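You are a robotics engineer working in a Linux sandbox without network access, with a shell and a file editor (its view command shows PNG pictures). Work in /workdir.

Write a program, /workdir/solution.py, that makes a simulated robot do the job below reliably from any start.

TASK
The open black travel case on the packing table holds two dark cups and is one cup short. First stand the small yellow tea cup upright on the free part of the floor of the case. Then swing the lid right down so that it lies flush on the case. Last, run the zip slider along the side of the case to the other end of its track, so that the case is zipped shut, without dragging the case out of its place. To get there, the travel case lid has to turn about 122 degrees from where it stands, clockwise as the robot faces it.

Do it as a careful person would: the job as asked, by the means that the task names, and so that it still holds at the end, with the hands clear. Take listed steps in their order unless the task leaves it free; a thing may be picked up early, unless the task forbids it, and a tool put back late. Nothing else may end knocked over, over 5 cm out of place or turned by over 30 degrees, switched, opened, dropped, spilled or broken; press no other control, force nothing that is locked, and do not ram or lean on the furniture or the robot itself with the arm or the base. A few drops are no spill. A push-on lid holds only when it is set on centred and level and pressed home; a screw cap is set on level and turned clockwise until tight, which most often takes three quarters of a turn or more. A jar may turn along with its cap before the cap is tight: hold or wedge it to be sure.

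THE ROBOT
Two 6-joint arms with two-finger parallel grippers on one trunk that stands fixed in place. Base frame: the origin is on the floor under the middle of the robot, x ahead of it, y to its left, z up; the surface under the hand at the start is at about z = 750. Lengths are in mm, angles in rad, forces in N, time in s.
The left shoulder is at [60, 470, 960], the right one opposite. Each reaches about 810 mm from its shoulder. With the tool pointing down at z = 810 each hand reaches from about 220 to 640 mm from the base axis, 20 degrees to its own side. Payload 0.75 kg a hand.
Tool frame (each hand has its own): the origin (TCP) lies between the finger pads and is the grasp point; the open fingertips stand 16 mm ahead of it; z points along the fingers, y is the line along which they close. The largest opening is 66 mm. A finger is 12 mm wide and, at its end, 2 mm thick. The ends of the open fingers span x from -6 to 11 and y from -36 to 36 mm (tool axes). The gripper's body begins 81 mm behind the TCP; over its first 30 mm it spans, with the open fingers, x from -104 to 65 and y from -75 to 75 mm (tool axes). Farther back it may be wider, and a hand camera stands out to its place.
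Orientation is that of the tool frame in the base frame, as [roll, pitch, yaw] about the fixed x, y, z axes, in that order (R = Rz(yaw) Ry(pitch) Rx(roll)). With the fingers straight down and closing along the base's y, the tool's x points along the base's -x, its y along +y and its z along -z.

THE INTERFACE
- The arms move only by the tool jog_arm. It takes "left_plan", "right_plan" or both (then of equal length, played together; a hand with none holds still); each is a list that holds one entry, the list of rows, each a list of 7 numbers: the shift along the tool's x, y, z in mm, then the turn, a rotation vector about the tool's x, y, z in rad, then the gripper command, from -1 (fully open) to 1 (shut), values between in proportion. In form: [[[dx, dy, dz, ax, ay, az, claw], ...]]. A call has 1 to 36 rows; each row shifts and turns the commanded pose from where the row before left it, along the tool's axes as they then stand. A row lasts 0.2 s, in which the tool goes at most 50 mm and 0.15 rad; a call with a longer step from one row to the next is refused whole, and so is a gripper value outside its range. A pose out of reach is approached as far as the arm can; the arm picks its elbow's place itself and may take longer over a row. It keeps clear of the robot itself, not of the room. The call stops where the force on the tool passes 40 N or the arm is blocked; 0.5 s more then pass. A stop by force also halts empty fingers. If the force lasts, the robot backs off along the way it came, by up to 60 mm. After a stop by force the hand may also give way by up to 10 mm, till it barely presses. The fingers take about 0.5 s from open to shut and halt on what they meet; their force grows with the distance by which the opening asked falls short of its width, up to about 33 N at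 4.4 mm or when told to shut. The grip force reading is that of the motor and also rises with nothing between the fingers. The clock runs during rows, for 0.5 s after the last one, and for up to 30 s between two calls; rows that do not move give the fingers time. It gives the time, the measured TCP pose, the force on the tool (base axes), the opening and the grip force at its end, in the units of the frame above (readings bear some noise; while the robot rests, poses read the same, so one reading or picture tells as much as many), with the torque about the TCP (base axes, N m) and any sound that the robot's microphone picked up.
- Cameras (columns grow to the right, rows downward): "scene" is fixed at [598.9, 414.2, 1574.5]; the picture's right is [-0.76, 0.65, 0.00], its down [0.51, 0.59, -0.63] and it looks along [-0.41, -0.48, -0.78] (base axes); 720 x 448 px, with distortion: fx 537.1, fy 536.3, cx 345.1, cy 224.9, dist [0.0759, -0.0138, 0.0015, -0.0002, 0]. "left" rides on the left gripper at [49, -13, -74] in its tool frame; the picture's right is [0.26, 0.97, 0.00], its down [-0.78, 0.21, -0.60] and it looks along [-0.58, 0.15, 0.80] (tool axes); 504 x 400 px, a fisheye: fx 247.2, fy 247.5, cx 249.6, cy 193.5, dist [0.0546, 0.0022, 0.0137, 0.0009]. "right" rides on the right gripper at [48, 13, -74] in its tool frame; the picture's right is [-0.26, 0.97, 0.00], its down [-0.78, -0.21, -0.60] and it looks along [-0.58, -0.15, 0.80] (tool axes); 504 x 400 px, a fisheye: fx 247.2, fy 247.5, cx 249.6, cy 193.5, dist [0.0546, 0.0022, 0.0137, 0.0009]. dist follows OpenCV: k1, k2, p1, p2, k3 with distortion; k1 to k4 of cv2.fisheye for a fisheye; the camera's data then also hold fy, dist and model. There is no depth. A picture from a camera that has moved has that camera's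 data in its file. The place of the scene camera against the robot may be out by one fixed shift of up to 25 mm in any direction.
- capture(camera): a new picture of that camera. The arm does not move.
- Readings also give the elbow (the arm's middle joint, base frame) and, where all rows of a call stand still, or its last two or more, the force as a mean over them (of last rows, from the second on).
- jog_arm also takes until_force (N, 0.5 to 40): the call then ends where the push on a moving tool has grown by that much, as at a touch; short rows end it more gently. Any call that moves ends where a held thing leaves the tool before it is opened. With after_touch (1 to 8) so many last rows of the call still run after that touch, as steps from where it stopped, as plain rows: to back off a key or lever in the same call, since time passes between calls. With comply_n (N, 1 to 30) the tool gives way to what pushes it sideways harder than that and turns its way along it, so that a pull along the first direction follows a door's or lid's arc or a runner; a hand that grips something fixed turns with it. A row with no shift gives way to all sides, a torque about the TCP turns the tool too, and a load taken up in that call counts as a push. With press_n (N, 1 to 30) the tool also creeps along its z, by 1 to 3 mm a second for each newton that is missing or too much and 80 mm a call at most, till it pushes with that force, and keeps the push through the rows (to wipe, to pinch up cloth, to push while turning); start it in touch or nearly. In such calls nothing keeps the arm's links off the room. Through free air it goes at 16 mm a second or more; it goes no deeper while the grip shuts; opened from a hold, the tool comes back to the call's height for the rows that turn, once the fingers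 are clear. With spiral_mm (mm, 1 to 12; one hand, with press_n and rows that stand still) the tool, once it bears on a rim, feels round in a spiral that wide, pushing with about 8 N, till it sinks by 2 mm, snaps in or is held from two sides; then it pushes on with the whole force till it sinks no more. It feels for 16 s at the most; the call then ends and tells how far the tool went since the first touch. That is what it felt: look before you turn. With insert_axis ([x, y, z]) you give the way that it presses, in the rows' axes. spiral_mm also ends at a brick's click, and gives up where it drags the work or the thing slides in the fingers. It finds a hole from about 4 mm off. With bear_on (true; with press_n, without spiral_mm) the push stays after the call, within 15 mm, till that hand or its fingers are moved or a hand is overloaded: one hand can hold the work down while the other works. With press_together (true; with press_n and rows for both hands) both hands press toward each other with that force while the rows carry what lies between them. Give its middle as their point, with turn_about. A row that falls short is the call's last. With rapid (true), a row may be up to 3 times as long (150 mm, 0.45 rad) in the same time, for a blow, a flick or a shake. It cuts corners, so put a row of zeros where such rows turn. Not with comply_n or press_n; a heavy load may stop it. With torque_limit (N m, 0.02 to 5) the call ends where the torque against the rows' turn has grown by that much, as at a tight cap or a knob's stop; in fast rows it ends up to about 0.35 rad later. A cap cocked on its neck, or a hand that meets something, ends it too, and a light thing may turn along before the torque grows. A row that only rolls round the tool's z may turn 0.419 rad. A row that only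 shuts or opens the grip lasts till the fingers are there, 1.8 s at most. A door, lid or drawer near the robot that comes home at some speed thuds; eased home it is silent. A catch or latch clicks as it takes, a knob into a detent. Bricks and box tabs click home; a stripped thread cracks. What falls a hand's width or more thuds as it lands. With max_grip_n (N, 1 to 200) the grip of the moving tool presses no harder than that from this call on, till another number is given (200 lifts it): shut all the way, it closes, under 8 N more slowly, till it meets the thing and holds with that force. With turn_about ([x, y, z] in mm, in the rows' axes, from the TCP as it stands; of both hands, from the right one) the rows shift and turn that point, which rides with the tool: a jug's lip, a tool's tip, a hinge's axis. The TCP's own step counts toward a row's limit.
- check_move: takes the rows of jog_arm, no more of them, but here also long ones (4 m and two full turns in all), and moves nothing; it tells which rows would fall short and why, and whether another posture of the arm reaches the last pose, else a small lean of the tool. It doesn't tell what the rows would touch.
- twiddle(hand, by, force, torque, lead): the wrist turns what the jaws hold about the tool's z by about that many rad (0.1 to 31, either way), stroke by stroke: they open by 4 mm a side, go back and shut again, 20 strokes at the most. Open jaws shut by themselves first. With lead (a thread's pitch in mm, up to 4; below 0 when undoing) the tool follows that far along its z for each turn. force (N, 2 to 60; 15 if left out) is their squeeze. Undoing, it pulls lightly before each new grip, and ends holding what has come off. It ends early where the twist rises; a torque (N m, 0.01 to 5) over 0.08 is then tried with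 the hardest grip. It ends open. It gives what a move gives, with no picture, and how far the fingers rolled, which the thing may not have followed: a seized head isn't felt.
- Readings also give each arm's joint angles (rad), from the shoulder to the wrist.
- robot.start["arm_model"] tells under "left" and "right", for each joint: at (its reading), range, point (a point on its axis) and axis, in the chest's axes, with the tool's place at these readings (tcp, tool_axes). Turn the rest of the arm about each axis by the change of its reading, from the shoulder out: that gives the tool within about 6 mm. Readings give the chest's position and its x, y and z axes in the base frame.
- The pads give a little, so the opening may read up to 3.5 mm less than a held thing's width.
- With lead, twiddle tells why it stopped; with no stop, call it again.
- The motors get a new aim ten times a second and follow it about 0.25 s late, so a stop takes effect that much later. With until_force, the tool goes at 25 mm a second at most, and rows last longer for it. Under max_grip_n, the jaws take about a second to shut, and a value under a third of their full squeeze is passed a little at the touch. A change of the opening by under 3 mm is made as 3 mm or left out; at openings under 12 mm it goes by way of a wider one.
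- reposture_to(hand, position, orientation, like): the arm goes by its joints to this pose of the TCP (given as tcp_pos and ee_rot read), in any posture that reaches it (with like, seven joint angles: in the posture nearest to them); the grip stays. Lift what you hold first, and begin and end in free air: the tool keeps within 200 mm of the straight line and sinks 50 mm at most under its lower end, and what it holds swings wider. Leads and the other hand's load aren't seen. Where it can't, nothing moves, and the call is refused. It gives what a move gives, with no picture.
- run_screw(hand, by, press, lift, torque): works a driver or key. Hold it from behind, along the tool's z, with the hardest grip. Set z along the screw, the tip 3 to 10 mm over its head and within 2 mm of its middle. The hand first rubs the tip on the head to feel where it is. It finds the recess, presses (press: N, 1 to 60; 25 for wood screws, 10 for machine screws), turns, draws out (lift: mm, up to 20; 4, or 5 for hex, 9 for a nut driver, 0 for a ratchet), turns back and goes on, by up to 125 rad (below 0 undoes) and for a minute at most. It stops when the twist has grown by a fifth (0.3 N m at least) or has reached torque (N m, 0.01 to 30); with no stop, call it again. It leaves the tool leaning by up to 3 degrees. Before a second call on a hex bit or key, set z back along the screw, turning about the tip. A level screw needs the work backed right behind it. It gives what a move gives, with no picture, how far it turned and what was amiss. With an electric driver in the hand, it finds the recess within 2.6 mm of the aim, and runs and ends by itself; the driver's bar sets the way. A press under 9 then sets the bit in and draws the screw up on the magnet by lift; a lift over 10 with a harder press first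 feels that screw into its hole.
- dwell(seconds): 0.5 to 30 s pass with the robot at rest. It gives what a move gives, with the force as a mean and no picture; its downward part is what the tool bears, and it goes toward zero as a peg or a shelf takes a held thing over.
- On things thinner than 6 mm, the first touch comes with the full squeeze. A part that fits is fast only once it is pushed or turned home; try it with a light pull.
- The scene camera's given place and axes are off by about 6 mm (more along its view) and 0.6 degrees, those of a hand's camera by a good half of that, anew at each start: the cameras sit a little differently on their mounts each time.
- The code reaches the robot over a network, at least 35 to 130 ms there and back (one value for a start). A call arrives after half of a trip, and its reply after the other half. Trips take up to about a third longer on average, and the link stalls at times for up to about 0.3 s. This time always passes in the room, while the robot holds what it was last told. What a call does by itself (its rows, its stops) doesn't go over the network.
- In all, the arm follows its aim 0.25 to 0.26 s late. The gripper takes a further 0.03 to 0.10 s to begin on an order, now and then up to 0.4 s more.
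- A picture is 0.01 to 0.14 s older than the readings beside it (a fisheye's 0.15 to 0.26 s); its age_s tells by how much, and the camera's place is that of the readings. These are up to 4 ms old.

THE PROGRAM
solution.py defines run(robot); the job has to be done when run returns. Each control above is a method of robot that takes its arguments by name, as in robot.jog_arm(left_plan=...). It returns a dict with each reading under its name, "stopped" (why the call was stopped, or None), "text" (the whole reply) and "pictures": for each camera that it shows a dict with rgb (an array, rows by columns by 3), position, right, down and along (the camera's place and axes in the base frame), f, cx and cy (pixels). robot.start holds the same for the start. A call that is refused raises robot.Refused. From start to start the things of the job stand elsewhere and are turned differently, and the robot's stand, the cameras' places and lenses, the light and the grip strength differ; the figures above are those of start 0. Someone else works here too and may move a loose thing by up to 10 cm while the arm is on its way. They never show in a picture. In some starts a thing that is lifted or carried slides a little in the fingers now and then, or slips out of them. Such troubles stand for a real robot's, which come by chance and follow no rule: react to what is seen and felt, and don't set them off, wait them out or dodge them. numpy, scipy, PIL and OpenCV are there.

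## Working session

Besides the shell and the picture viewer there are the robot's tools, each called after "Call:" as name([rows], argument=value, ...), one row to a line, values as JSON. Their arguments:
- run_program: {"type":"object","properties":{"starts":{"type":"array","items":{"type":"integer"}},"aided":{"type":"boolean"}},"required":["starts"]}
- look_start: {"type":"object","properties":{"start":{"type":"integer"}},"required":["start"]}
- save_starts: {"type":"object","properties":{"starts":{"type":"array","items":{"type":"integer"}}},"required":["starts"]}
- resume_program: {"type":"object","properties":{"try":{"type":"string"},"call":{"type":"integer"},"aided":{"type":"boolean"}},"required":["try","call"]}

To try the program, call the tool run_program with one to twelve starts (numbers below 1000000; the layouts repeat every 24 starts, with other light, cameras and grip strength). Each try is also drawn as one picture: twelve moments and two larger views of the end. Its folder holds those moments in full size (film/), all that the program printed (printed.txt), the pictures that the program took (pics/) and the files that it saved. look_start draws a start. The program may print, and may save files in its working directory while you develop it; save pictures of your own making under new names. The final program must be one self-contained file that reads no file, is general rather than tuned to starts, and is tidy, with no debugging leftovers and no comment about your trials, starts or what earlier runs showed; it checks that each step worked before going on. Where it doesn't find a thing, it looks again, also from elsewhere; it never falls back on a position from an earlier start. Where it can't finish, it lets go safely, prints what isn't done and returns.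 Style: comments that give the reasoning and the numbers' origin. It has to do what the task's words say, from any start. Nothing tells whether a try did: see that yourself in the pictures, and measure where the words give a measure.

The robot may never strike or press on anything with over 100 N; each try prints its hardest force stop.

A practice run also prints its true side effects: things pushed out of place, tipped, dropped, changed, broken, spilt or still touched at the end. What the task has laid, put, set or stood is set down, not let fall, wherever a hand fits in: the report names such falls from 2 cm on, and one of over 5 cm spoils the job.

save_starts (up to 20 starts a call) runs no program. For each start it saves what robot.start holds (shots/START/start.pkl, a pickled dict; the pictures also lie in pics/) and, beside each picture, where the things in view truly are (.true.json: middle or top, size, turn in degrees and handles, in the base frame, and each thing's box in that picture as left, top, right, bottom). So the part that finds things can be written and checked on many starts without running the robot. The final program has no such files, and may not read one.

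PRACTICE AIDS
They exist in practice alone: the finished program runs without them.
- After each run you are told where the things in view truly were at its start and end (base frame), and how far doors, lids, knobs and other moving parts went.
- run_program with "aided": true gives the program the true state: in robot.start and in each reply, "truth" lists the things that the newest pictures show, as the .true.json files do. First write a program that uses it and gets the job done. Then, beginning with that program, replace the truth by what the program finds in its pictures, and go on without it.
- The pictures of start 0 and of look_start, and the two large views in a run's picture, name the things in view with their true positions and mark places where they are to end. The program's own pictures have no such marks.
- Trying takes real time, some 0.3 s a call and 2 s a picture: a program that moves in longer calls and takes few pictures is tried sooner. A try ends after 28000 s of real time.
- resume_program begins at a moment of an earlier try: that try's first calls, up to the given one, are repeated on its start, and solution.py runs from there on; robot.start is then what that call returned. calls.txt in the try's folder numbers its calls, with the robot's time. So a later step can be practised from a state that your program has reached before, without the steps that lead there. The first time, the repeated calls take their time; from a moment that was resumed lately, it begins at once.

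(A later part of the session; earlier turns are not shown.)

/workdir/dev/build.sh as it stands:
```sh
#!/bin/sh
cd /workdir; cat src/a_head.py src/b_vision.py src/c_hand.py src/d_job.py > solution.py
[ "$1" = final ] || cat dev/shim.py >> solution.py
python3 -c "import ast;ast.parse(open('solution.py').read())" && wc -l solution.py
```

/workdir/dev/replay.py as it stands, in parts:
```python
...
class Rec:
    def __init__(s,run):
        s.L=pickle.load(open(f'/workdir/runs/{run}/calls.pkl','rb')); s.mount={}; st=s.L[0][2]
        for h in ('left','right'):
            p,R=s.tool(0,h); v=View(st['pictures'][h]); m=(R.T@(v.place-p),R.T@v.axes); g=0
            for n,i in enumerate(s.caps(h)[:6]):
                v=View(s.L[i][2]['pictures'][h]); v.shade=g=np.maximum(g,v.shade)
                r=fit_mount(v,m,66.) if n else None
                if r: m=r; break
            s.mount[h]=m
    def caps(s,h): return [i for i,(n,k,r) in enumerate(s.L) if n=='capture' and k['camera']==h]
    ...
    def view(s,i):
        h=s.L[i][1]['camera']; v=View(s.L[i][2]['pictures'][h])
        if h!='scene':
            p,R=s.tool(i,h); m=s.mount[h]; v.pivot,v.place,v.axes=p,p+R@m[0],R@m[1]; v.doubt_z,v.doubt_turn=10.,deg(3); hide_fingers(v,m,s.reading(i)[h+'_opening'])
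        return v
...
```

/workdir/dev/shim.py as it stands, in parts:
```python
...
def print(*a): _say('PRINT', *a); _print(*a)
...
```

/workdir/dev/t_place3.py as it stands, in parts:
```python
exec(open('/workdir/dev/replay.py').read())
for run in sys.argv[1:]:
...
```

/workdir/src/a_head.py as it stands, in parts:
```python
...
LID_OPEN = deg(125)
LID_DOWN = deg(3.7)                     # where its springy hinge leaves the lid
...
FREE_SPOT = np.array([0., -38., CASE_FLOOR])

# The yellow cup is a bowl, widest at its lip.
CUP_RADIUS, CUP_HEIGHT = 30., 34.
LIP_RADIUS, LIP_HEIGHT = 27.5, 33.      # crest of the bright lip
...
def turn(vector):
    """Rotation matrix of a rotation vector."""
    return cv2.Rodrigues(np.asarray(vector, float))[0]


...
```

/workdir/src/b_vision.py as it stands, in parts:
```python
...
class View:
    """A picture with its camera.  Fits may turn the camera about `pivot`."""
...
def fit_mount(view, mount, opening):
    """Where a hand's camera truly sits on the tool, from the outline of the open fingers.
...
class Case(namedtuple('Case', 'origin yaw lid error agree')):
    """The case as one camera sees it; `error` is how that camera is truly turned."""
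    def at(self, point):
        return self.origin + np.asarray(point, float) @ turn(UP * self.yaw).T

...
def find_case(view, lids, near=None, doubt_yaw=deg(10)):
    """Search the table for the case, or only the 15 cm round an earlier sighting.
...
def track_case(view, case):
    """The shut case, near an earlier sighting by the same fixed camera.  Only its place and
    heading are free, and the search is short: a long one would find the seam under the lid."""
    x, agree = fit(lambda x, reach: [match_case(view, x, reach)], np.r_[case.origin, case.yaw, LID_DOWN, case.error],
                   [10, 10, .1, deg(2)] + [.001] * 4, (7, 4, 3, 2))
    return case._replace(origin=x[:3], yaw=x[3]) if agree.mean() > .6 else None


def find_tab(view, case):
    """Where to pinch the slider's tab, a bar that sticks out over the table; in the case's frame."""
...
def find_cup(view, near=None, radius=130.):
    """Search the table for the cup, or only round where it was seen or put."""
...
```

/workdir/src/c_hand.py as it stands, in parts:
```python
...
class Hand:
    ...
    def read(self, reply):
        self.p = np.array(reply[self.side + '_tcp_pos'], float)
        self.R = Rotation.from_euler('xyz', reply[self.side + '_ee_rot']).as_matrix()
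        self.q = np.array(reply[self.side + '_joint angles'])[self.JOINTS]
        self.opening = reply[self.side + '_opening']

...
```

```bash
cd /workdir && python3 dev/sum.py runs/028*; for r in 103 104 107; do echo == $r; sed -n '/readying the right/,/Done: standing/p' runs/028_start$r/log.txt | cut -c1-175; done | head -190
```

```text
028_start100 {'cup': [0, 0], 'lid': [-1, 1]} end [0, 3] max 3 cup [-1, -38]  
     places 6 of 6 spread 1.2 tilt 0
028_start101 {'cup': [0, 0], 'lid': [0, 0]} end [1, -3] max 3 cup [-4, -39]  
     places 6 of 6 spread 2.5 tilt 0
028_start102 {'cup': [0, 0], 'lid': [0, 0]} end [1, 1] max 1 cup [5, -34]  
     places 6 of 6 spread 1.7 tilt 0
028_start103 {'cup': [0, 0], 'lid': [0, 0]} end [1, -2] max 3 cup [-2, -34] moved [239.0, -190.0, 767.0]
     places 6 of 6 spread 2.0 tilt 0
028_start104 {'cup': [0, 0], 'lid': [0, 0]} end [1, -3] max 3 cup [-3, -38] moved [300.0, -91.0, 767.0]
     places 6 of 6 spread 2.8 tilt 0
028_start105 {'cup': [0, 0], 'lid': [0, -2]} end [-1, 0] max 2 cup [-5, -37]  
     places 6 of 6 spread 1.1 tilt 0
028_start106 {'cup': [0, 0], 'lid': [-1, 2]} end [-1, 0] max 2 cup [-3, -36]  
     places 6 of 6 spread 1.2 tilt 0
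028_start107 {'cup': [0, 0], 'lid': [0, 0]} end [-1, 0] max 2 cup [0, -38] moved [275.0, -99.0, 767.0]
     places 6 of 6 spread 4.5 tilt 1
028_start108 {'cup': [0, 0], 'lid': [0, 0]} end [-1, 2] max 2 cup [1, -38]  
     places 6 of 6 spread 0.5 tilt 0
028_start109 {'cup': [0, -1], 'lid': [0, -1]} end [0, 5] max 5 cup [-2, -39]  
     places 6 of 6 spread 1.1 tilt 0
028_start110 {'cup': [0, 0], 'lid': [0, 0]} end [1, -4] max 4 cup [-6, -37]  
     places 6 of 6 spread 3.2 tilt 0
028_start111 {'cup': [0, 0], 'lid': [-1, 1]} end [0, 1] max 1 cup [-3, -40]  
     places 6 of 6 spread 1.8 tilt 0
== 103
PRINT Done: readying the right hand
  capture 17 scene
     find_cup [ 293.  -166.3  748.7] tilt 0.4
  capture 18 scene
     find_case [412.7  93.4 740.6] yaw,lid [ -0.6 126. ] err [-1.2 -0.8 -0. ] n 188
19 move<inspect_case r t 18.1 [374.4  -1.5 928.6] miss [1.7 2.9 2. ] lead [ 0.9  6.1 10.2] F [-12.1, -19.4, -3.6] op 66.0 0.1 
  capture 21 right
      TRUTH ('cup', [290.0, -176.0, 767.0], 0) ('lid', 125.0) ('der', 95.0) ('case', [400.0, 100.0, 773.0], 0.0, 0)
     find_case [394.9 101.5 749.7] yaw,lid [ -0.3 125. ] err [-0.6  2.8 -1.6] n 125
     find_cup None
22 move<take_cup r t 21.4 [ 276.4 -188.8  887.6] miss [-1.6 -1.1 -0.7] lead [ 0.2 -0.1  9.8] F [6.8, 10.7, -2.8] op 66.0 0.0 
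  capture 24 right
     find_cup [ 291.4 -172.4  751.1] tilt 2.8
  check every row is in reach
26 move<take_cup r t 24.6 [ 278.9 -189.8  826.6] miss [-0.9  0.2 -0.6] lead [-0.1 -0.6  0.1] F [1.8, 2.7, 7.2] op 66.0 0.2 
  capture 28 right
      TRUTH ('cup', [239.0, -190.0, 767.0], 0) ('lid', 125.0) ('der', 95.0) ('case', [400.0, 100.0, 773.0], 0.0, 0)
     find_cup [ 239.1 -188.8  750. ] tilt 0.8
29 move<take_cup r t 26.8 [ 279.4 -190.8  853.8] miss [-0.9  0.5  0.2] lead [ 4.6  5.7 14.6] F [-1.2, -1.1, -10.1] op 66.0 0.1 
30 move<take_cup r t 27.9 [ 221.5 -211.6  886.8] miss [-0.7 -0.8  0.1] lead [-1.  -0.3  7.4] F [7.6, 10.2, -4.0] op 66.0 0.0 
  capture 32 right
     find_cup [ 238.6 -186.4  751.9] tilt 2.5
  check right hand would fall short: row 2, 3, 4 (row 2: the arm would meet the robot's body; short by 15.0 mm and 0.0
  check right hand would fall short: row 2, 3, 4 (row 2: the arm would meet the robot's body; short by 7.0 mm and 0.0 
  check right hand would fall short: row 2, 3, 4 (row 2: the arm would meet the robot's body; short by 14.0 mm and 0.0
  check right hand would fall short: row 4 (row 4: the arm would meet the robot's body; short by 25.0 mm and 0.0 rad; 
  check right hand would fall short: row 3, 4 (row 3: the arm would meet the robot's body; short by 39.0 mm and 0.0 ra
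  check every row is in reach
39 move<take_cup r t 32.5 [ 252.9 -213.2  889.4] miss [-0.4  0.4 -0.6] lead [3.2 2.6 3.4] F [-9.3, -7.6, -0.2] op 66.0 0.0 
  capture 41 right
     find_cup [ 243.3 -190.2  748.7] tilt 2.5
  check right hand would fall short: row 2, 3, 4 (row 2: the arm would meet the robot's body; short by 13.0 mm and 0.0
  check right hand would fall short: row 3, 4 (row 3: the arm would meet the robot's body; short by 39.0 mm and 0.0 ra
  check right hand would fall short: row 2, 3, 4 (row 2: the arm would meet the robot's body; short by 12.0 mm and 0.0
  check every row is in reach
46 move<take_cup r t 35.9 [ 246.6 -212.6  825.6] miss [-0.8  0.7 -2.1] lead [-1.6  1.1 -1.7] F [3.2, 0.8, 6.7] op 66.0 0.1 
  capture 48 right
     find_cup [ 240.8 -191.5  748.1] tilt 1.3
49 move<take_cup r t 38.6 [ 243.7 -214.8  785.2] miss [-0.1 -0.3 -0.2] lead [-0.8 -0.1  0.2] F [3.0, 1.3, 5.3] op 66.0 0.1 
  capture 51 right
     find_cup [ 239.2 -190.4  747.1] tilt 1.6
52 move<take_cup r t 40.8 [ 242.7 -208.1  784.5] miss [-1.4 -0.  -0.6] lead [2.6 4.7 2.5] F [-5.6, -6.6, 6.0] op 66.0 0.1 
53 move<settle r t 41.6 [ 242.8 -206.2  784.5] miss [-1.5 -1.9 -0.6] lead [-1.4 -0.   0.5] F [2.6, 2.2, 5.7] op 66.0 0.0 
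54 move<settle r t 42.4 [ 240.6 -208.1  783.3] miss [ 0.7 -0.   0.6] lead [-0.1  0.3  4. ] F [4.8, 4.4, -0.8] op 66.0 0.1 
55 move<take_cup r t 43.8 [ 238.5 -191.7  784. ] miss [ 0.7  1.4 -0.1] lead [2.5 5.1 2.5] F [-7.3, -8.9, 4.7] op 66.0 0.1 
56 grip<take_cup r t 44.8 [ 238.7 -190.8  783.6] miss  lead [2.3 4.2 2.9] F [-3.4, -5.9, 6.5] op 56.4 19.8 
58 move<set_cup_down r t 47.8 [ 236.8 -192.4  852.2] miss [2.1 1.7 2. ] lead [ 4.4  6.5 14. ] F [-1.0, -1.1, -10.5] op 56.4 19.8 
59 move<set_cup_down r t 51.6 [393.6  61.  852.3] miss [0.8 2.5 1.9] lead [ 0.2  5.3 11.1] F [-14.0, -21.6, -1.0] op 56.4 20.0 
  capture 61 right
      TRUTH ('cup', [394.0, 56.0, 835.0], 3) ('lid', 125.0) ('der', 95.0) ('case', [400.0, 100.0, 773.0], 0.0, 0)
     find_cup [391.4  59.  819.9] tilt 2.9
62 move<set_cup_down r t 54.8 [395.1  65.  798.2] miss [1.2 1.  1.2] lead [ 3.1  6.1 11.2] F [-14.1, -22.1, 2.7] op 56.4 20.1 
63 nudge<feel_down r t 55.5 [395.9  66.5 797. ] miss  lead [2.3 4.6 9.4] F [-6.3, -10.0, 4.1] op 56.4 20.1 
64 nudge<feel_down r t 56.3 [396.1  66.7 795.1] miss  lead [2.1 4.4 8.3] F [-4.9, -7.4, 4.3] op 56.4 20.1 
65 nudge<feel_down r t 57.1 [396.1  66.5 791.7] miss  lead [2.1 4.6 8.7] F [-5.7, -10.1, 4.5] op 56.4 20.1 
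66 nudge<feel_down r t 57.9 [396.7  67.5 790.8] miss  lead [1.5 3.6 6.6] F [-2.3, -2.6, 4.5] op 56.4 19.6 
67 nudge<feel_down r t 58.6 [397.3  68.5 790.6] miss  lead [0.9 2.6 3.8] F [0.2, -0.5, 6.2] op 56.4 20.0 
68 nudge<feel_down r t 59.4 [398.1  69.7 790.6] miss  lead [0.1 1.4 0.8] F [2.7, 5.2, 8.0] op 56.4 19.8 
69 nudge<feel_down r t 60.2 [398.5  69.9 790.2] miss  lead [-0.3  1.2 -1.8] F [-1.9, -4.2, 9.0] op 56.4 19.7 
70 nudge<feel_down r t 61.0 [399.2  70.5 789.6] miss  lead [-1.   0.6 -4.2] F [1.0, 1.9, 10.9] op 56.1 19.5 
71 nudge<feel_down r t 61.7 [399.5  70.9 789.4] miss  lead [-1.3  0.2 -7. ] F [-3.8, -5.1, 12.6] op 56.1 18.6 
72 nudge<feel_down r t 62.5 [399.5  70.9 789.4] miss  lead [-1.3  0.2 -2. ] F [-9.9, -17.4, 7.7] op 56.1 18.9 
73 grip<set_cup_down r t 64.7 [399.2  71.1 789.5] miss  lead [-1.   0.  -2.1] F [-1.9, -2.3, 0.5] op 66.0 0.0 
75 move<set_cup_down r t 68.0 [392.5  60.8 849.2] miss [0.3 0.1 0.4] lead [ 1.7  4.4 32.9] F [15.0, 23.7, -3.9] op 66.0 0.0 
76 move<inspect_case r t 69.3 [360.1   8.5 938.2] miss [-0.1 -0.1  1.5] lead [ 0.6  2.2 32.2] F [-0.1, -0.7, -8.2] op 66.0 0.0 
  capture 78 right
      TRUTH ('cup', [400.0, 66.0, 772.0], 0) ('lid', 125.0) ('der', 95.0) ('case', [400.0, 100.0, 773.0], 0.0, 0)
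     find_case [395.8 101.5 750.9] yaw,lid [ -0.3 126. ] err [-0.6  2.2 -1.5] n 127
     find_cup [400.2  70.8 759.4] tilt 1.1
79 move<rise r t 71.8 [ 359.     8.1 1031.4] miss [ 0.9 -0.1 -1.4] lead [-0.8 -1.8 30.2] F [-0.1, -0.6, -8.0] op 66.0 0.1 
80 move<retire r t 74.4 [ 288.6 -329.2 1031. ] miss [ 1.4 -0.8 -1. ] lead [-1.2 -2.8  4.7] F [9.9, 6.2, 3.2] op 66.0 0.0 
PRINT Done: standing the cup in the case
== 104
PRINT Done: readying the right hand
  capture 17 scene
     find_cup [ 371.9 -137.5  749. ] tilt 0.1
  capture 18 scene
     find_case [391.9  25.9 746.2] yaw,lid [  0.  124.5] err [-1.  -0.2 -0. ] n 199
19 move<inspect_case r t 18.4 [352.3 -65.6 936.9] miss [ 1.4  0.8 -0.7] lead [1.5 4.1 6.2] F [-11.9, -15.9, -4.4] op 65.9 0.0 
  capture 21 right
      TRUTH ('cup', [386.0, -138.0, 767.0], 0) ('lid', 125.0) ('der', 95.0) ('case', [400.0, 50.0, 773.0], 0.0, 0)
     find_case [397.5  50.8 751.4] yaw,lid [ -0.6 126.3] err [-0.7  0.8  2.3] n 126
     find_cup None
22 move<take_cup r t 21.2 [ 352.4 -157.6  887.7] miss [-0.3 -1.  -0.9] lead [ 2.1  0.1 14.4] F [12.1, 13.7, -2.0] op 65.9 0.1 
  capture 24 right
     find_cup [ 387.2 -135.6  751.2] tilt 0.9
  check every row is in reach
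26 move<take_cup r t 24.5 [ 372.4 -151.2  828.1] miss [ 0.2  0.7 -2.1] lead [5.3 4.2 3.6] F [-10.6, -11.5, 2.9] op 65.9 0.1 
  capture 28 right
      TRUTH ('cup', [300.0, -91.0, 767.0], 0) ('lid', 125.0) ('der', 95.0) ('case', [400.0, 50.0, 773.0], 0.0, 0)
     find_cup [304.  -83.6 748.6] tilt 2.0
29 move<take_cup r t 26.8 [ 372.2 -152.2  851.4] miss [0.7 1.3 1.2] lead [ 7.1  6.1 22.1] F [-1.7, -0.8, -10.0] op 65.9 0.0 
30 move<take_cup r t 28.2 [ 283.9 -105.8  882. ] miss [-0.1  1.5  3.4] lead [ 1.5  5.8 21.5] F [0.9, -0.9, -9.8] op 65.9 0.0 
  capture 32 right
     find_cup [300.2 -86.8 750. ] tilt 1.4
  check every row is in reach
34 move<take_cup r t 31.3 [ 289.4 -104.5  826.4] miss [-0.3 -0.  -1.6] lead [ 0.6 -0.3 -0.1] F [2.0, 3.0, 6.7] op 65.9 0.1 
  capture 36 right
     find_cup [300.4 -88.4 749.1] tilt 1.8
37 move<take_cup r t 34.2 [ 288.4 -107.3  787.5] miss [-0.2 -0.5 -1.7] lead [ 0.9 -0.8 -0.1] F [1.6, 4.1, 5.8] op 65.9 0.1 
  capture 39 right
     find_cup [301.6 -87.8 747.7] tilt 2.9
40 move<take_cup r t 36.4 [ 292.9 -102.8  785.2] miss [-0.3  0.7 -0.8] lead [3.3 4.5 4.2] F [-9.7, -13.0, 3.8] op 65.9 0.1 
41 move<take_cup r t 37.8 [303.  -87.9 784.6] miss [-0.8  1.1 -0.2] lead [2.1 5.2 5.2] F [-7.5, -14.0, 3.9] op 65.9 0.0 
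42 grip<take_cup r t 39.3 [303.8 -87.6 784.8] miss  lead [1.3 4.9 5. ] F [-4.2, -6.0, 5.0] op 56.9 20.1 
44 move<set_cup_down r t 42.4 [303.4 -87.4 854.4] miss [0.5 0.  2.1] lead [ 4.9  6.4 23.5] F [-2.2, -1.1, -10.9] op 56.9 19.9 
45 move<set_cup_down r t 44.4 [399.9  12.  855.4] miss [-0.4  1.1  1.1] lead [2.8 2.7 9.6] F [-15.7, -23.1, -1.1] op 56.9 20.1 
  capture 47 right
      TRUTH ('cup', [400.0, 7.0, 838.0], 1) ('lid', 125.0) ('der', 95.0) ('case', [400.0, 50.0, 773.0], 0.0, 0)
     find_cup [398.9  10.5 819.4] tilt 3.2
48 move<set_cup_down r t 47.7 [398.9  15.4 804.7] miss [-0.3 -0.2 -0.2] lead [-0.7  1.4  3.7] F [3.5, 5.0, 5.4] op 56.9 19.8 
49 nudge<feel_down r t 48.5 [398.7  15.2 801.2] miss  lead [-0.5  1.6  4.2] F [2.1, 4.0, 4.8] op 56.9 20.5 
50 nudge<feel_down r t 49.3 [398.8  15.7 799. ] miss  lead [-0.6  1.1  3.4] F [2.1, 4.4, 4.8] op 56.9 19.7 
51 nudge<feel_down r t 50.1 [398.8  15.3 795.3] miss  lead [-0.6  1.5  4.1] F [1.3, 1.9, 5.1] op 56.9 20.5 
52 nudge<feel_down r t 50.9 [398.6  15.6 793. ] miss  lead [-0.4  1.2  3.4] F [2.7, 2.9, 5.6] op 56.9 19.9 
53 nudge<feel_down r t 51.7 [398.7  15.8 790. ] miss  lead [-0.5  1.   3.4] F [2.3, 3.9, 4.9] op 56.9 20.1 
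54 nudge<feel_down r t 52.5 [398.5  16.2 788.5] miss  lead [-0.3  0.6  1.9] F [7.5, 9.0, 9.4] op 56.7 19.2 
55 nudge<feel_down r t 53.3 [398.9  16.7 788.4] miss  lead [-0.7  0.1 -1. ] F [5.9, 7.0, 9.2] op 56.7 19.5 
56 nudge<feel_down r t 54.1 [399.1  17.5 787.8] miss  lead [-0.9 -0.7 -3.4] F [5.9, 9.4, 10.7] op 56.5 19.3 
57 nudge<feel_down r t 54.9 [399.2  17.7 787.4] miss  lead [-1.  -0.9 -6. ] F [1.6, 3.4, 11.6] op 56.3 18.6 
58 nudge<feel_down r t 55.7 [399.1  17.6 787.3] miss  lead [-0.9 -0.8 -0.9] F [-2.1, -4.3, 7.9] op 56.3 17.7 
59 grip<set_cup_down r t 56.7 [398.1  16.  784.1] miss  lead [0.1 0.8 2.3] F [3.8, 4.8, 4.3] op 65.9 0.0 
61 move<set_cup_down r t 60.0 [391.    7.8 841.4] miss [ 0.1 -1.9  2.2] lead [ 1.6  2.3 30.2] F [17.1, 23.8, -4.7] op 65.9 0.0 
62 move<inspect_case r t 61.4 [361.4 -39.2 941.7] miss [-1.1 -1.3 -0.3] lead [-0.4 -2.5 22.5] F [12.5, 19.5, 0.6] op 65.9 0.1 
  capture 64 right
      TRUTH ('cup', [399.0, 12.0, 772.0], 0) ('lid', 125.0) ('der', 95.0) ('case', [400.0, 50.0, 773.0], 0.0, 0)
     find_case [396.3  51.3 750. ] yaw,lid [ -0.6 126.3] err [-0.9  1.2  2.4] n 128
     find_cup [400.4  14.5 757.8] tilt 0.3
65 move<rise r t 63.9 [ 361.1  -39.2 1027.6] miss [ 0.  -1.1  2.4] lead [ 1.4 -1.3 11.7] F [-11.3, -16.0, -9.1] op 65.9 0.1 
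66 move<retire r t 66.4 [ 292.1 -326.6 1029.4] miss [-2.1 -3.4  0.6] lead [-4.5 -5.5  6.3] F [13.3, 8.1, 3.9] op 65.9 0.0 
PRINT Done: standing the cup in the case
== 107
PRINT Done: readying the right hand
  capture 17 scene
     find_cup [246.9 -33.8 749. ] tilt 0.1
  capture 18 scene
     find_case [396.3 117.9 748.8] yaw,lid [ -0.2 124.3] err [ 0.8 -0.3  0. ] n 163
19 move<inspect_case r t 19.9 [360.9  22.9 939.3] miss [ 1.4  1.5 -0.5] lead [0.3 4.6 8. ] F [-12.1, -19.9, -4.9] op 65.9 0.0 
  capture 21 right
      TRUTH ('cup', [255.0, -44.0, 767.0], 0) ('lid', 125.0) ('der', 95.0) ('case', [400.0, 100.0, 773.0], 0.0, 0)
     find_case [397.1 100.8 746.2] yaw,lid [  0.5 126.1] err [ 2.6  4.2 -3. ] n 132
     find_cup None
22 move<take_cup r t 22.9 [234.4 -61.9 888.3] miss [ 0.7  0.7 -1.4] lead [ 0.8  3.4 15.3] F [6.0, 12.8, -2.6] op 65.9 0.0 
  capture 24 right
     find_cup [259.9 -43.2 747.6] tilt 4.3
  check right hand would fall short: row 3, 4 (row 3: the arm would meet the robot's body; short by 26.0 mm and 0.0 ra
  check every row is in reach
27 move<take_cup r t 26.5 [258.4 -64.  825.3] miss [-0.4 -0.9 -2.8] lead [3.8 3.9 3.2] F [-7.6, -10.7, 3.2] op 65.9 0.0 
  capture 29 right
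      TRUTH ('cup', [275.0, -99.0, 767.0], 0) ('lid', 125.0) ('der', 95.0) ('case', [400.0, 100.0, 773.0], 0.0, 0)
     find_cup [279.5 -96.7 746. ] tilt 4.3
30 move<take_cup r t 28.8 [259.7 -63.7 850.7] miss [-0.4  0.6 -0.7] lead [ 5.1  6.9 20.6] F [-0.7, -0.4, -9.7] op 65.9 0.1 
31 move<take_cup r t 30.0 [ 277.3 -125.3  884.2] miss [-0.4 -1.1 -1.3] lead [ 0.9 -0.6 12.3] F [8.2, 11.4, -5.4] op 65.9 0.2 
  capture 33 right
     find_cup [ 277.8 -102.6  744.1] tilt 3.8
  check every row is in reach
35 move<take_cup r t 33.1 [ 262.3 -128.7  882. ] miss [ 0.3  0.5 -1. ] lead [ 0.7  3.  12.4] F [8.4, 11.2, -2.5] op 65.9 0.0 
  capture 37 right
     find_cup [278.6 -99.3 746.1] tilt 4.1
  check every row is in reach
39 move<take_cup r t 36.6 [ 266.7 -119.9  821.2] miss [ 0.8  1.8 -0.3] lead [0.9 4.  2.3] F [-3.1, -6.7, 6.2] op 65.9 0.1 
  capture 41 right
     find_cup [273.9 -96.1 746. ] tilt 3.0
42 move<take_cup r t 39.3 [ 261.7 -117.9  784. ] miss [ 0.1  1.2 -1.2] lead [-0.8  2.   0.2] F [2.6, 2.6, 6.9] op 65.9 0.1 
  capture 44 right
     find_cup [271.8 -92.4 745.3] tilt 2.1
45 move<take_cup r t 41.8 [ 262.2 -108.   783.9] miss [ 0.5  0.2 -1.7] lead [2.1 5.4 2.9] F [-5.8, -9.8, 4.0] op 65.9 0.0 
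46 move<take_cup r t 43.2 [270.8 -92.3 782.7] miss [ 1.   0.  -0.5] lead [3.2 4.9 4.5] F [-7.3, -11.3, 3.1] op 65.9 0.0 
47 grip<take_cup r t 44.7 [271.  -90.8 783.2] miss  lead [3.  3.4 4. ] F [-3.5, -2.4, 4.1] op 56.8 19.8 
49 move<set_cup_down r t 47.8 [270.4 -90.4 852. ] miss [ 0.6 -0.5  0. ] lead [ 3.9  6.8 19.9] F [0.6, -0.4, -10.4] op 56.8 19.6 
50 move<set_cup_down r t 50.4 [395.8  62.9 852.6] miss [ 0.9  1.5 -0.6] lead [3.9 3.5 9. ] F [-13.4, -21.3, -0.5] op 56.8 19.4 
  capture 52 right
      TRUTH ('cup', [396.0, 59.0, 838.0], 1) ('lid', 125.0) ('der', 95.0) ('case', [400.0, 100.0, 773.0], 0.0, 0)
     find_cup [395.   61.2 817.2] tilt 3.5
53 move<set_cup_down r t 53.8 [399.3  64.1 797.6] miss [-0.   1.4  0.8] lead [1.9 1.6 5.6] F [1.2, 2.4, 5.1] op 56.8 19.9 
54 nudge<feel_down r t 54.6 [399.2  63.4 794.3] miss  lead [2.  2.3 5.9] F [3.1, 4.0, 4.7] op 56.8 19.4 
55 nudge<feel_down r t 55.4 [399.1  63.3 791.3] miss  lead [2.1 2.4 5.9] F [0.4, 2.4, 4.7] op 56.8 19.6 
56 nudge<feel_down r t 56.2 [399.1  63.1 787.7] miss  lead [2.1 2.6 6.5] F [-1.7, -2.4, 3.8] op 56.8 19.7 
57 nudge<feel_down r t 57.0 [399.5  64.  787.1] miss  lead [1.7 1.7 4.1] F [2.0, 5.4, 7.0] op 56.8 19.1 
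58 nudge<feel_down r t 57.9 [400.3  64.8 786.9] miss  lead [0.9 0.9 1.3] F [4.4, 6.0, 8.9] op 56.8 19.3 
59 nudge<feel_down r t 58.7 [400.6  65.2 786.9] miss  lead [ 0.6  0.5 -1.7] F [-3.9, -3.9, 10.9] op 56.8 19.8 
60 nudge<feel_down r t 59.5 [401.1  66.1 786.9] miss  lead [ 0.1 -0.4 -4.7] F [-1.5, -3.0, 10.7] op 56.8 20.0 
61 nudge<feel_down r t 60.3 [401.7  66.9 786.8] miss  lead [-0.5 -1.2 -7.6] F [1.1, 0.4, 11.6] op 56.6 18.9 
62 nudge<feel_down r t 61.1 [401.8  67.1 786.7] miss  lead [-0.6 -1.4 -2.5] F [-10.4, -16.4, 8.5] op 56.6 18.6 
63 grip<set_cup_down r t 62.1 [399.9  64.3 777.9] miss  lead [1.3 1.4 6.3] F [-6.6, -9.0, 3.6] op 65.9 0.2 
65 move<set_cup_down r t 65.5 [393.8  53.1 837.4] miss [-0.4  1.   0.2] lead [ 3.5  4.4 32.1] F [13.3, 22.7, -5.9] op 65.9 0.0 
66 move<inspect_case r t 66.9 [360.8   8.3 935.4] miss [ 1.4 -0.4  0.8] lead [ 2.1  2.9 32.4] F [1.0, 1.9, -7.8] op 65.9 0.1 
  capture 68 right
      TRUTH ('cup', [401.0, 62.0, 772.0], 0) ('lid', 125.0) ('der', 95.0) ('case', [400.0, 100.0, 773.0], 0.0, 0)
```

```bash
cd /workdir && cat > dev/t_edge.py <<'E'
exec(open('/workdir/dev/replay.py').read())
import warnings; warnings.simplefilter('error')
r=Rec('028_start100'); rng=np.random.default_rng(0)
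c0=Case(np.array([450.,50,750]),0.,LID_DOWN,np.zeros(3),0)
n=0
for i in (r.caps('scene')[1],r.caps('left')[-1],r.caps('right')[-1]):
  for mode in ('black','white','noise','away','up','asis'):
    v=r.view(i)
    if mode in('black','white','noise'):
        pic=dict(r.L[i][2]['pictures'][r.L[i][1]['camera']]); pic['rgb']={'black':0*pic['rgb'],'white':0*pic['rgb']+255,'noise':rng.integers(0,255,pic['rgb'].shape).astype(np.uint8)}[mode]
        w=View(pic); v.rgb,v.gray,v.shade=w.rgb,w.gray,w.shade
    if mode=='away': v.place=v.pivot=v.place+[3000,0,0]
    if mode=='up': v.axes=turn([np.pi,0,0])@v.axes
    out=[]
    for name,f in dict(case=lambda:find_case(v,[LID_OPEN,LID_DOWN]),near=lambda:find_case(v,[LID_OPEN,LID_DOWN],c0),track=lambda:track_case(v,c0),tab=lambda:find_tab(v,c0),cup=lambda:find_cup(v),cupn=lambda:find_cup(v,c0.at(FREE_SPOT),90),mount=lambda:fit_mount(v,r.mount['left'],66.)).items():
        try: x=f(); out.append(name+':'+('-' if x is None else 'found'))
        except Exception as e: out.append(name+':EXC '+repr(e)[:70])
    print(r.L[i][1]['camera'],mode,*out)
E
python3 dev/t_edge.py
```

```text
scene black case:- near:- track:- tab:- cup:- cupn:- mount:-
scene white case:- near:- track:- tab:- cup:- cupn:- mount:-
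scene noise case:- near:- track:- tab:found cup:- cupn:- mount:-
scene away case:- near:- track:- tab:- cup:- cupn:- mount:-
scene up case:- near:- track:EXC RuntimeWarning('Mean of empty slice.') tab:- cup:- cupn:- mount:-
scene asis case:found near:found track:- tab:- cup:found cupn:- mount:-
left black case:- near:- track:- tab:- cup:- cupn:- mount:-
left white case:- near:- track:- tab:- cup:- cupn:- mount:-
left noise case:- near:- track:- tab:found cup:- cupn:- mount:-
left away case:- near:- track:EXC RuntimeWarning('Mean of empty slice.') tab:- cup:- cupn:- mount:-
left up case:- near:- track:EXC RuntimeWarning('Mean of empty slice.') tab:- cup:- cupn:- mount:-
left asis case:found near:found track:found tab:found cup:- cupn:- mount:-
right black case:- near:- track:- tab:- cup:- cupn:- mount:-
right white case:- near:- track:- tab:- cup:- cupn:- mount:-
right noise case:- near:- track:- tab:found cup:- cupn:- mount:-
right away case:- near:- track:EXC RuntimeWarning('Mean of empty slice.') tab:- cup:- cupn:- mount:-
right up case:- near:- track:EXC RuntimeWarning('Mean of empty slice.') tab:- cup:- cupn:- mount:-
right asis case:found near:found track:- tab:found cup:found cupn:found mount:-Exception ignored in: <_io.FileIO name='/workdir/runs/028_start100/calls.pkl' mode='rb' closefd=True>
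Traceback (most recent call last):
  File "<string>", line 7, in __init__
ResourceWarning: unclosed file <_io.BufferedReader name='/workdir/runs/028_start100/calls.pkl'>
```

```bash
cd /workdir && dev/build.sh final && grep -nE 'open\(|pickle|truth|_say|shim|import ' solution.py; python3 - <<'E'
import ast,re
s=open('/workdir/solution.py').read(); t=ast.parse(s)
names=[n.name for n in ast.walk(t) if isinstance(n,(ast.FunctionDef,ast.ClassDef))]+[x.id for n in t.body if isinstance(n,ast.Assign) for tg in n.targets for x in ast.walk(tg) if isinstance(x,ast.Name)]
print('unused:',[n for n in names if len(re.findall(r'\b'+n+r'\b',s))<2])
E
sed -n '70,80p;425,445p' solution.py; tail -25 solution.py; md5sum solution.py
```

```text
968 solution.py
11:from collections import namedtuple
12:from contextlib import suppress
14:import cv2
15:import numpy as np
16:from scipy.ndimage import map_coordinates
17:from scipy.spatial.transform import Rotation
unused: ['CUP_RADIUS']

    The jaws close level and across the heading; the hand's camera looks along it.
    """
    return turn(UP * heading) @ turn([0, -lean, 0]) @ np.diag([-1., 1., -1.])


# ---------------------------------------------------------------- pictures

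class View:
    """A picture with its camera.  Fits may turn the camera about `pivot`."""

    score = np.zeros_like(light)
    for scale in (.93, 1., 1.07):       # a camera's height is only roughly known
        total = 0
        for out in CIRCLE[::2]:
            lip, inner, outer = (np.roll(light, -np.round(out[:2] * r * scale / step).astype(int), (0, 1))
                                 for r in (LIP_RADIUS, LIP_RADIUS - 6, LIP_RADIUS + 6))
            # Capped, so that only a ring that is bright all the way round scores.
            total = total + np.clip(lip - inner, -.3, .15) + np.clip(lip - outer, -.3, .05)
        score = np.maximum(score, total / 24)
    score *= view.shows(uv)
    if near is not None:
        score *= np.linalg.norm(points[..., :2] - near[:2], axis=-1) < radius
    cups = (fit_cup(view, points[at] - UP * LIP_HEIGHT) for at in peaks(score - .05, 8, 15))
    return next(filter(None, cups), None)


# ---------------------------------------------------------------- the arms

class Hand:
    """One arm, moved by its measured pose in the base frame."""

            self.rise(hand)
        with suppress(Setback, self.robot.Refused):
            hand.go_to_rest()
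            hand.grip(66)


def run(robot):
    job = Job(robot)
    steps = [(job.left.calibrate, job.left, 'readying the left hand'),
             (job.right.calibrate, job.right, 'readying the right hand'),
             (job.pack_cup, job.right, 'standing the cup in the case'),
             (job.close_lid, job.left, 'closing the lid'),
             (job.zip_up, job.left, 'running the zip')]
    for number, (step, hand, name) in enumerate(steps):
        for _ in range(6):
            try:
                step()
                print('Done:', name)
                break
            except (Setback, robot.Refused) as why:
                print(f'Setback in {name}: {why}')
                job.let_go(hand)
        else:
            print('Not done:', ', '.join(name for _, _, name in steps[number:]))
            return
7e723cebc6e0f59b91e669d14a43ad7f  solution.py
```

```bash
cd /workdir && python3 - <<'E'
p='src/a_head.py'; s=open(p).read()
s=s.replace("""# The yellow cup is a bowl, widest at its lip.
CUP_RADIUS, CUP_HEIGHT = 30., 34.""","""# The yellow cup is a bowl, widest (60 mm) at its lip; measured from pictures.
CUP_HEIGHT = 34.""")
open(p,'w').write(s)
E
dev/build.sh final; md5sum solution.py
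```

```text
968 solution.py
3bd3ed70f18715c0a37f2b9fcf6c508e  solution.py
```

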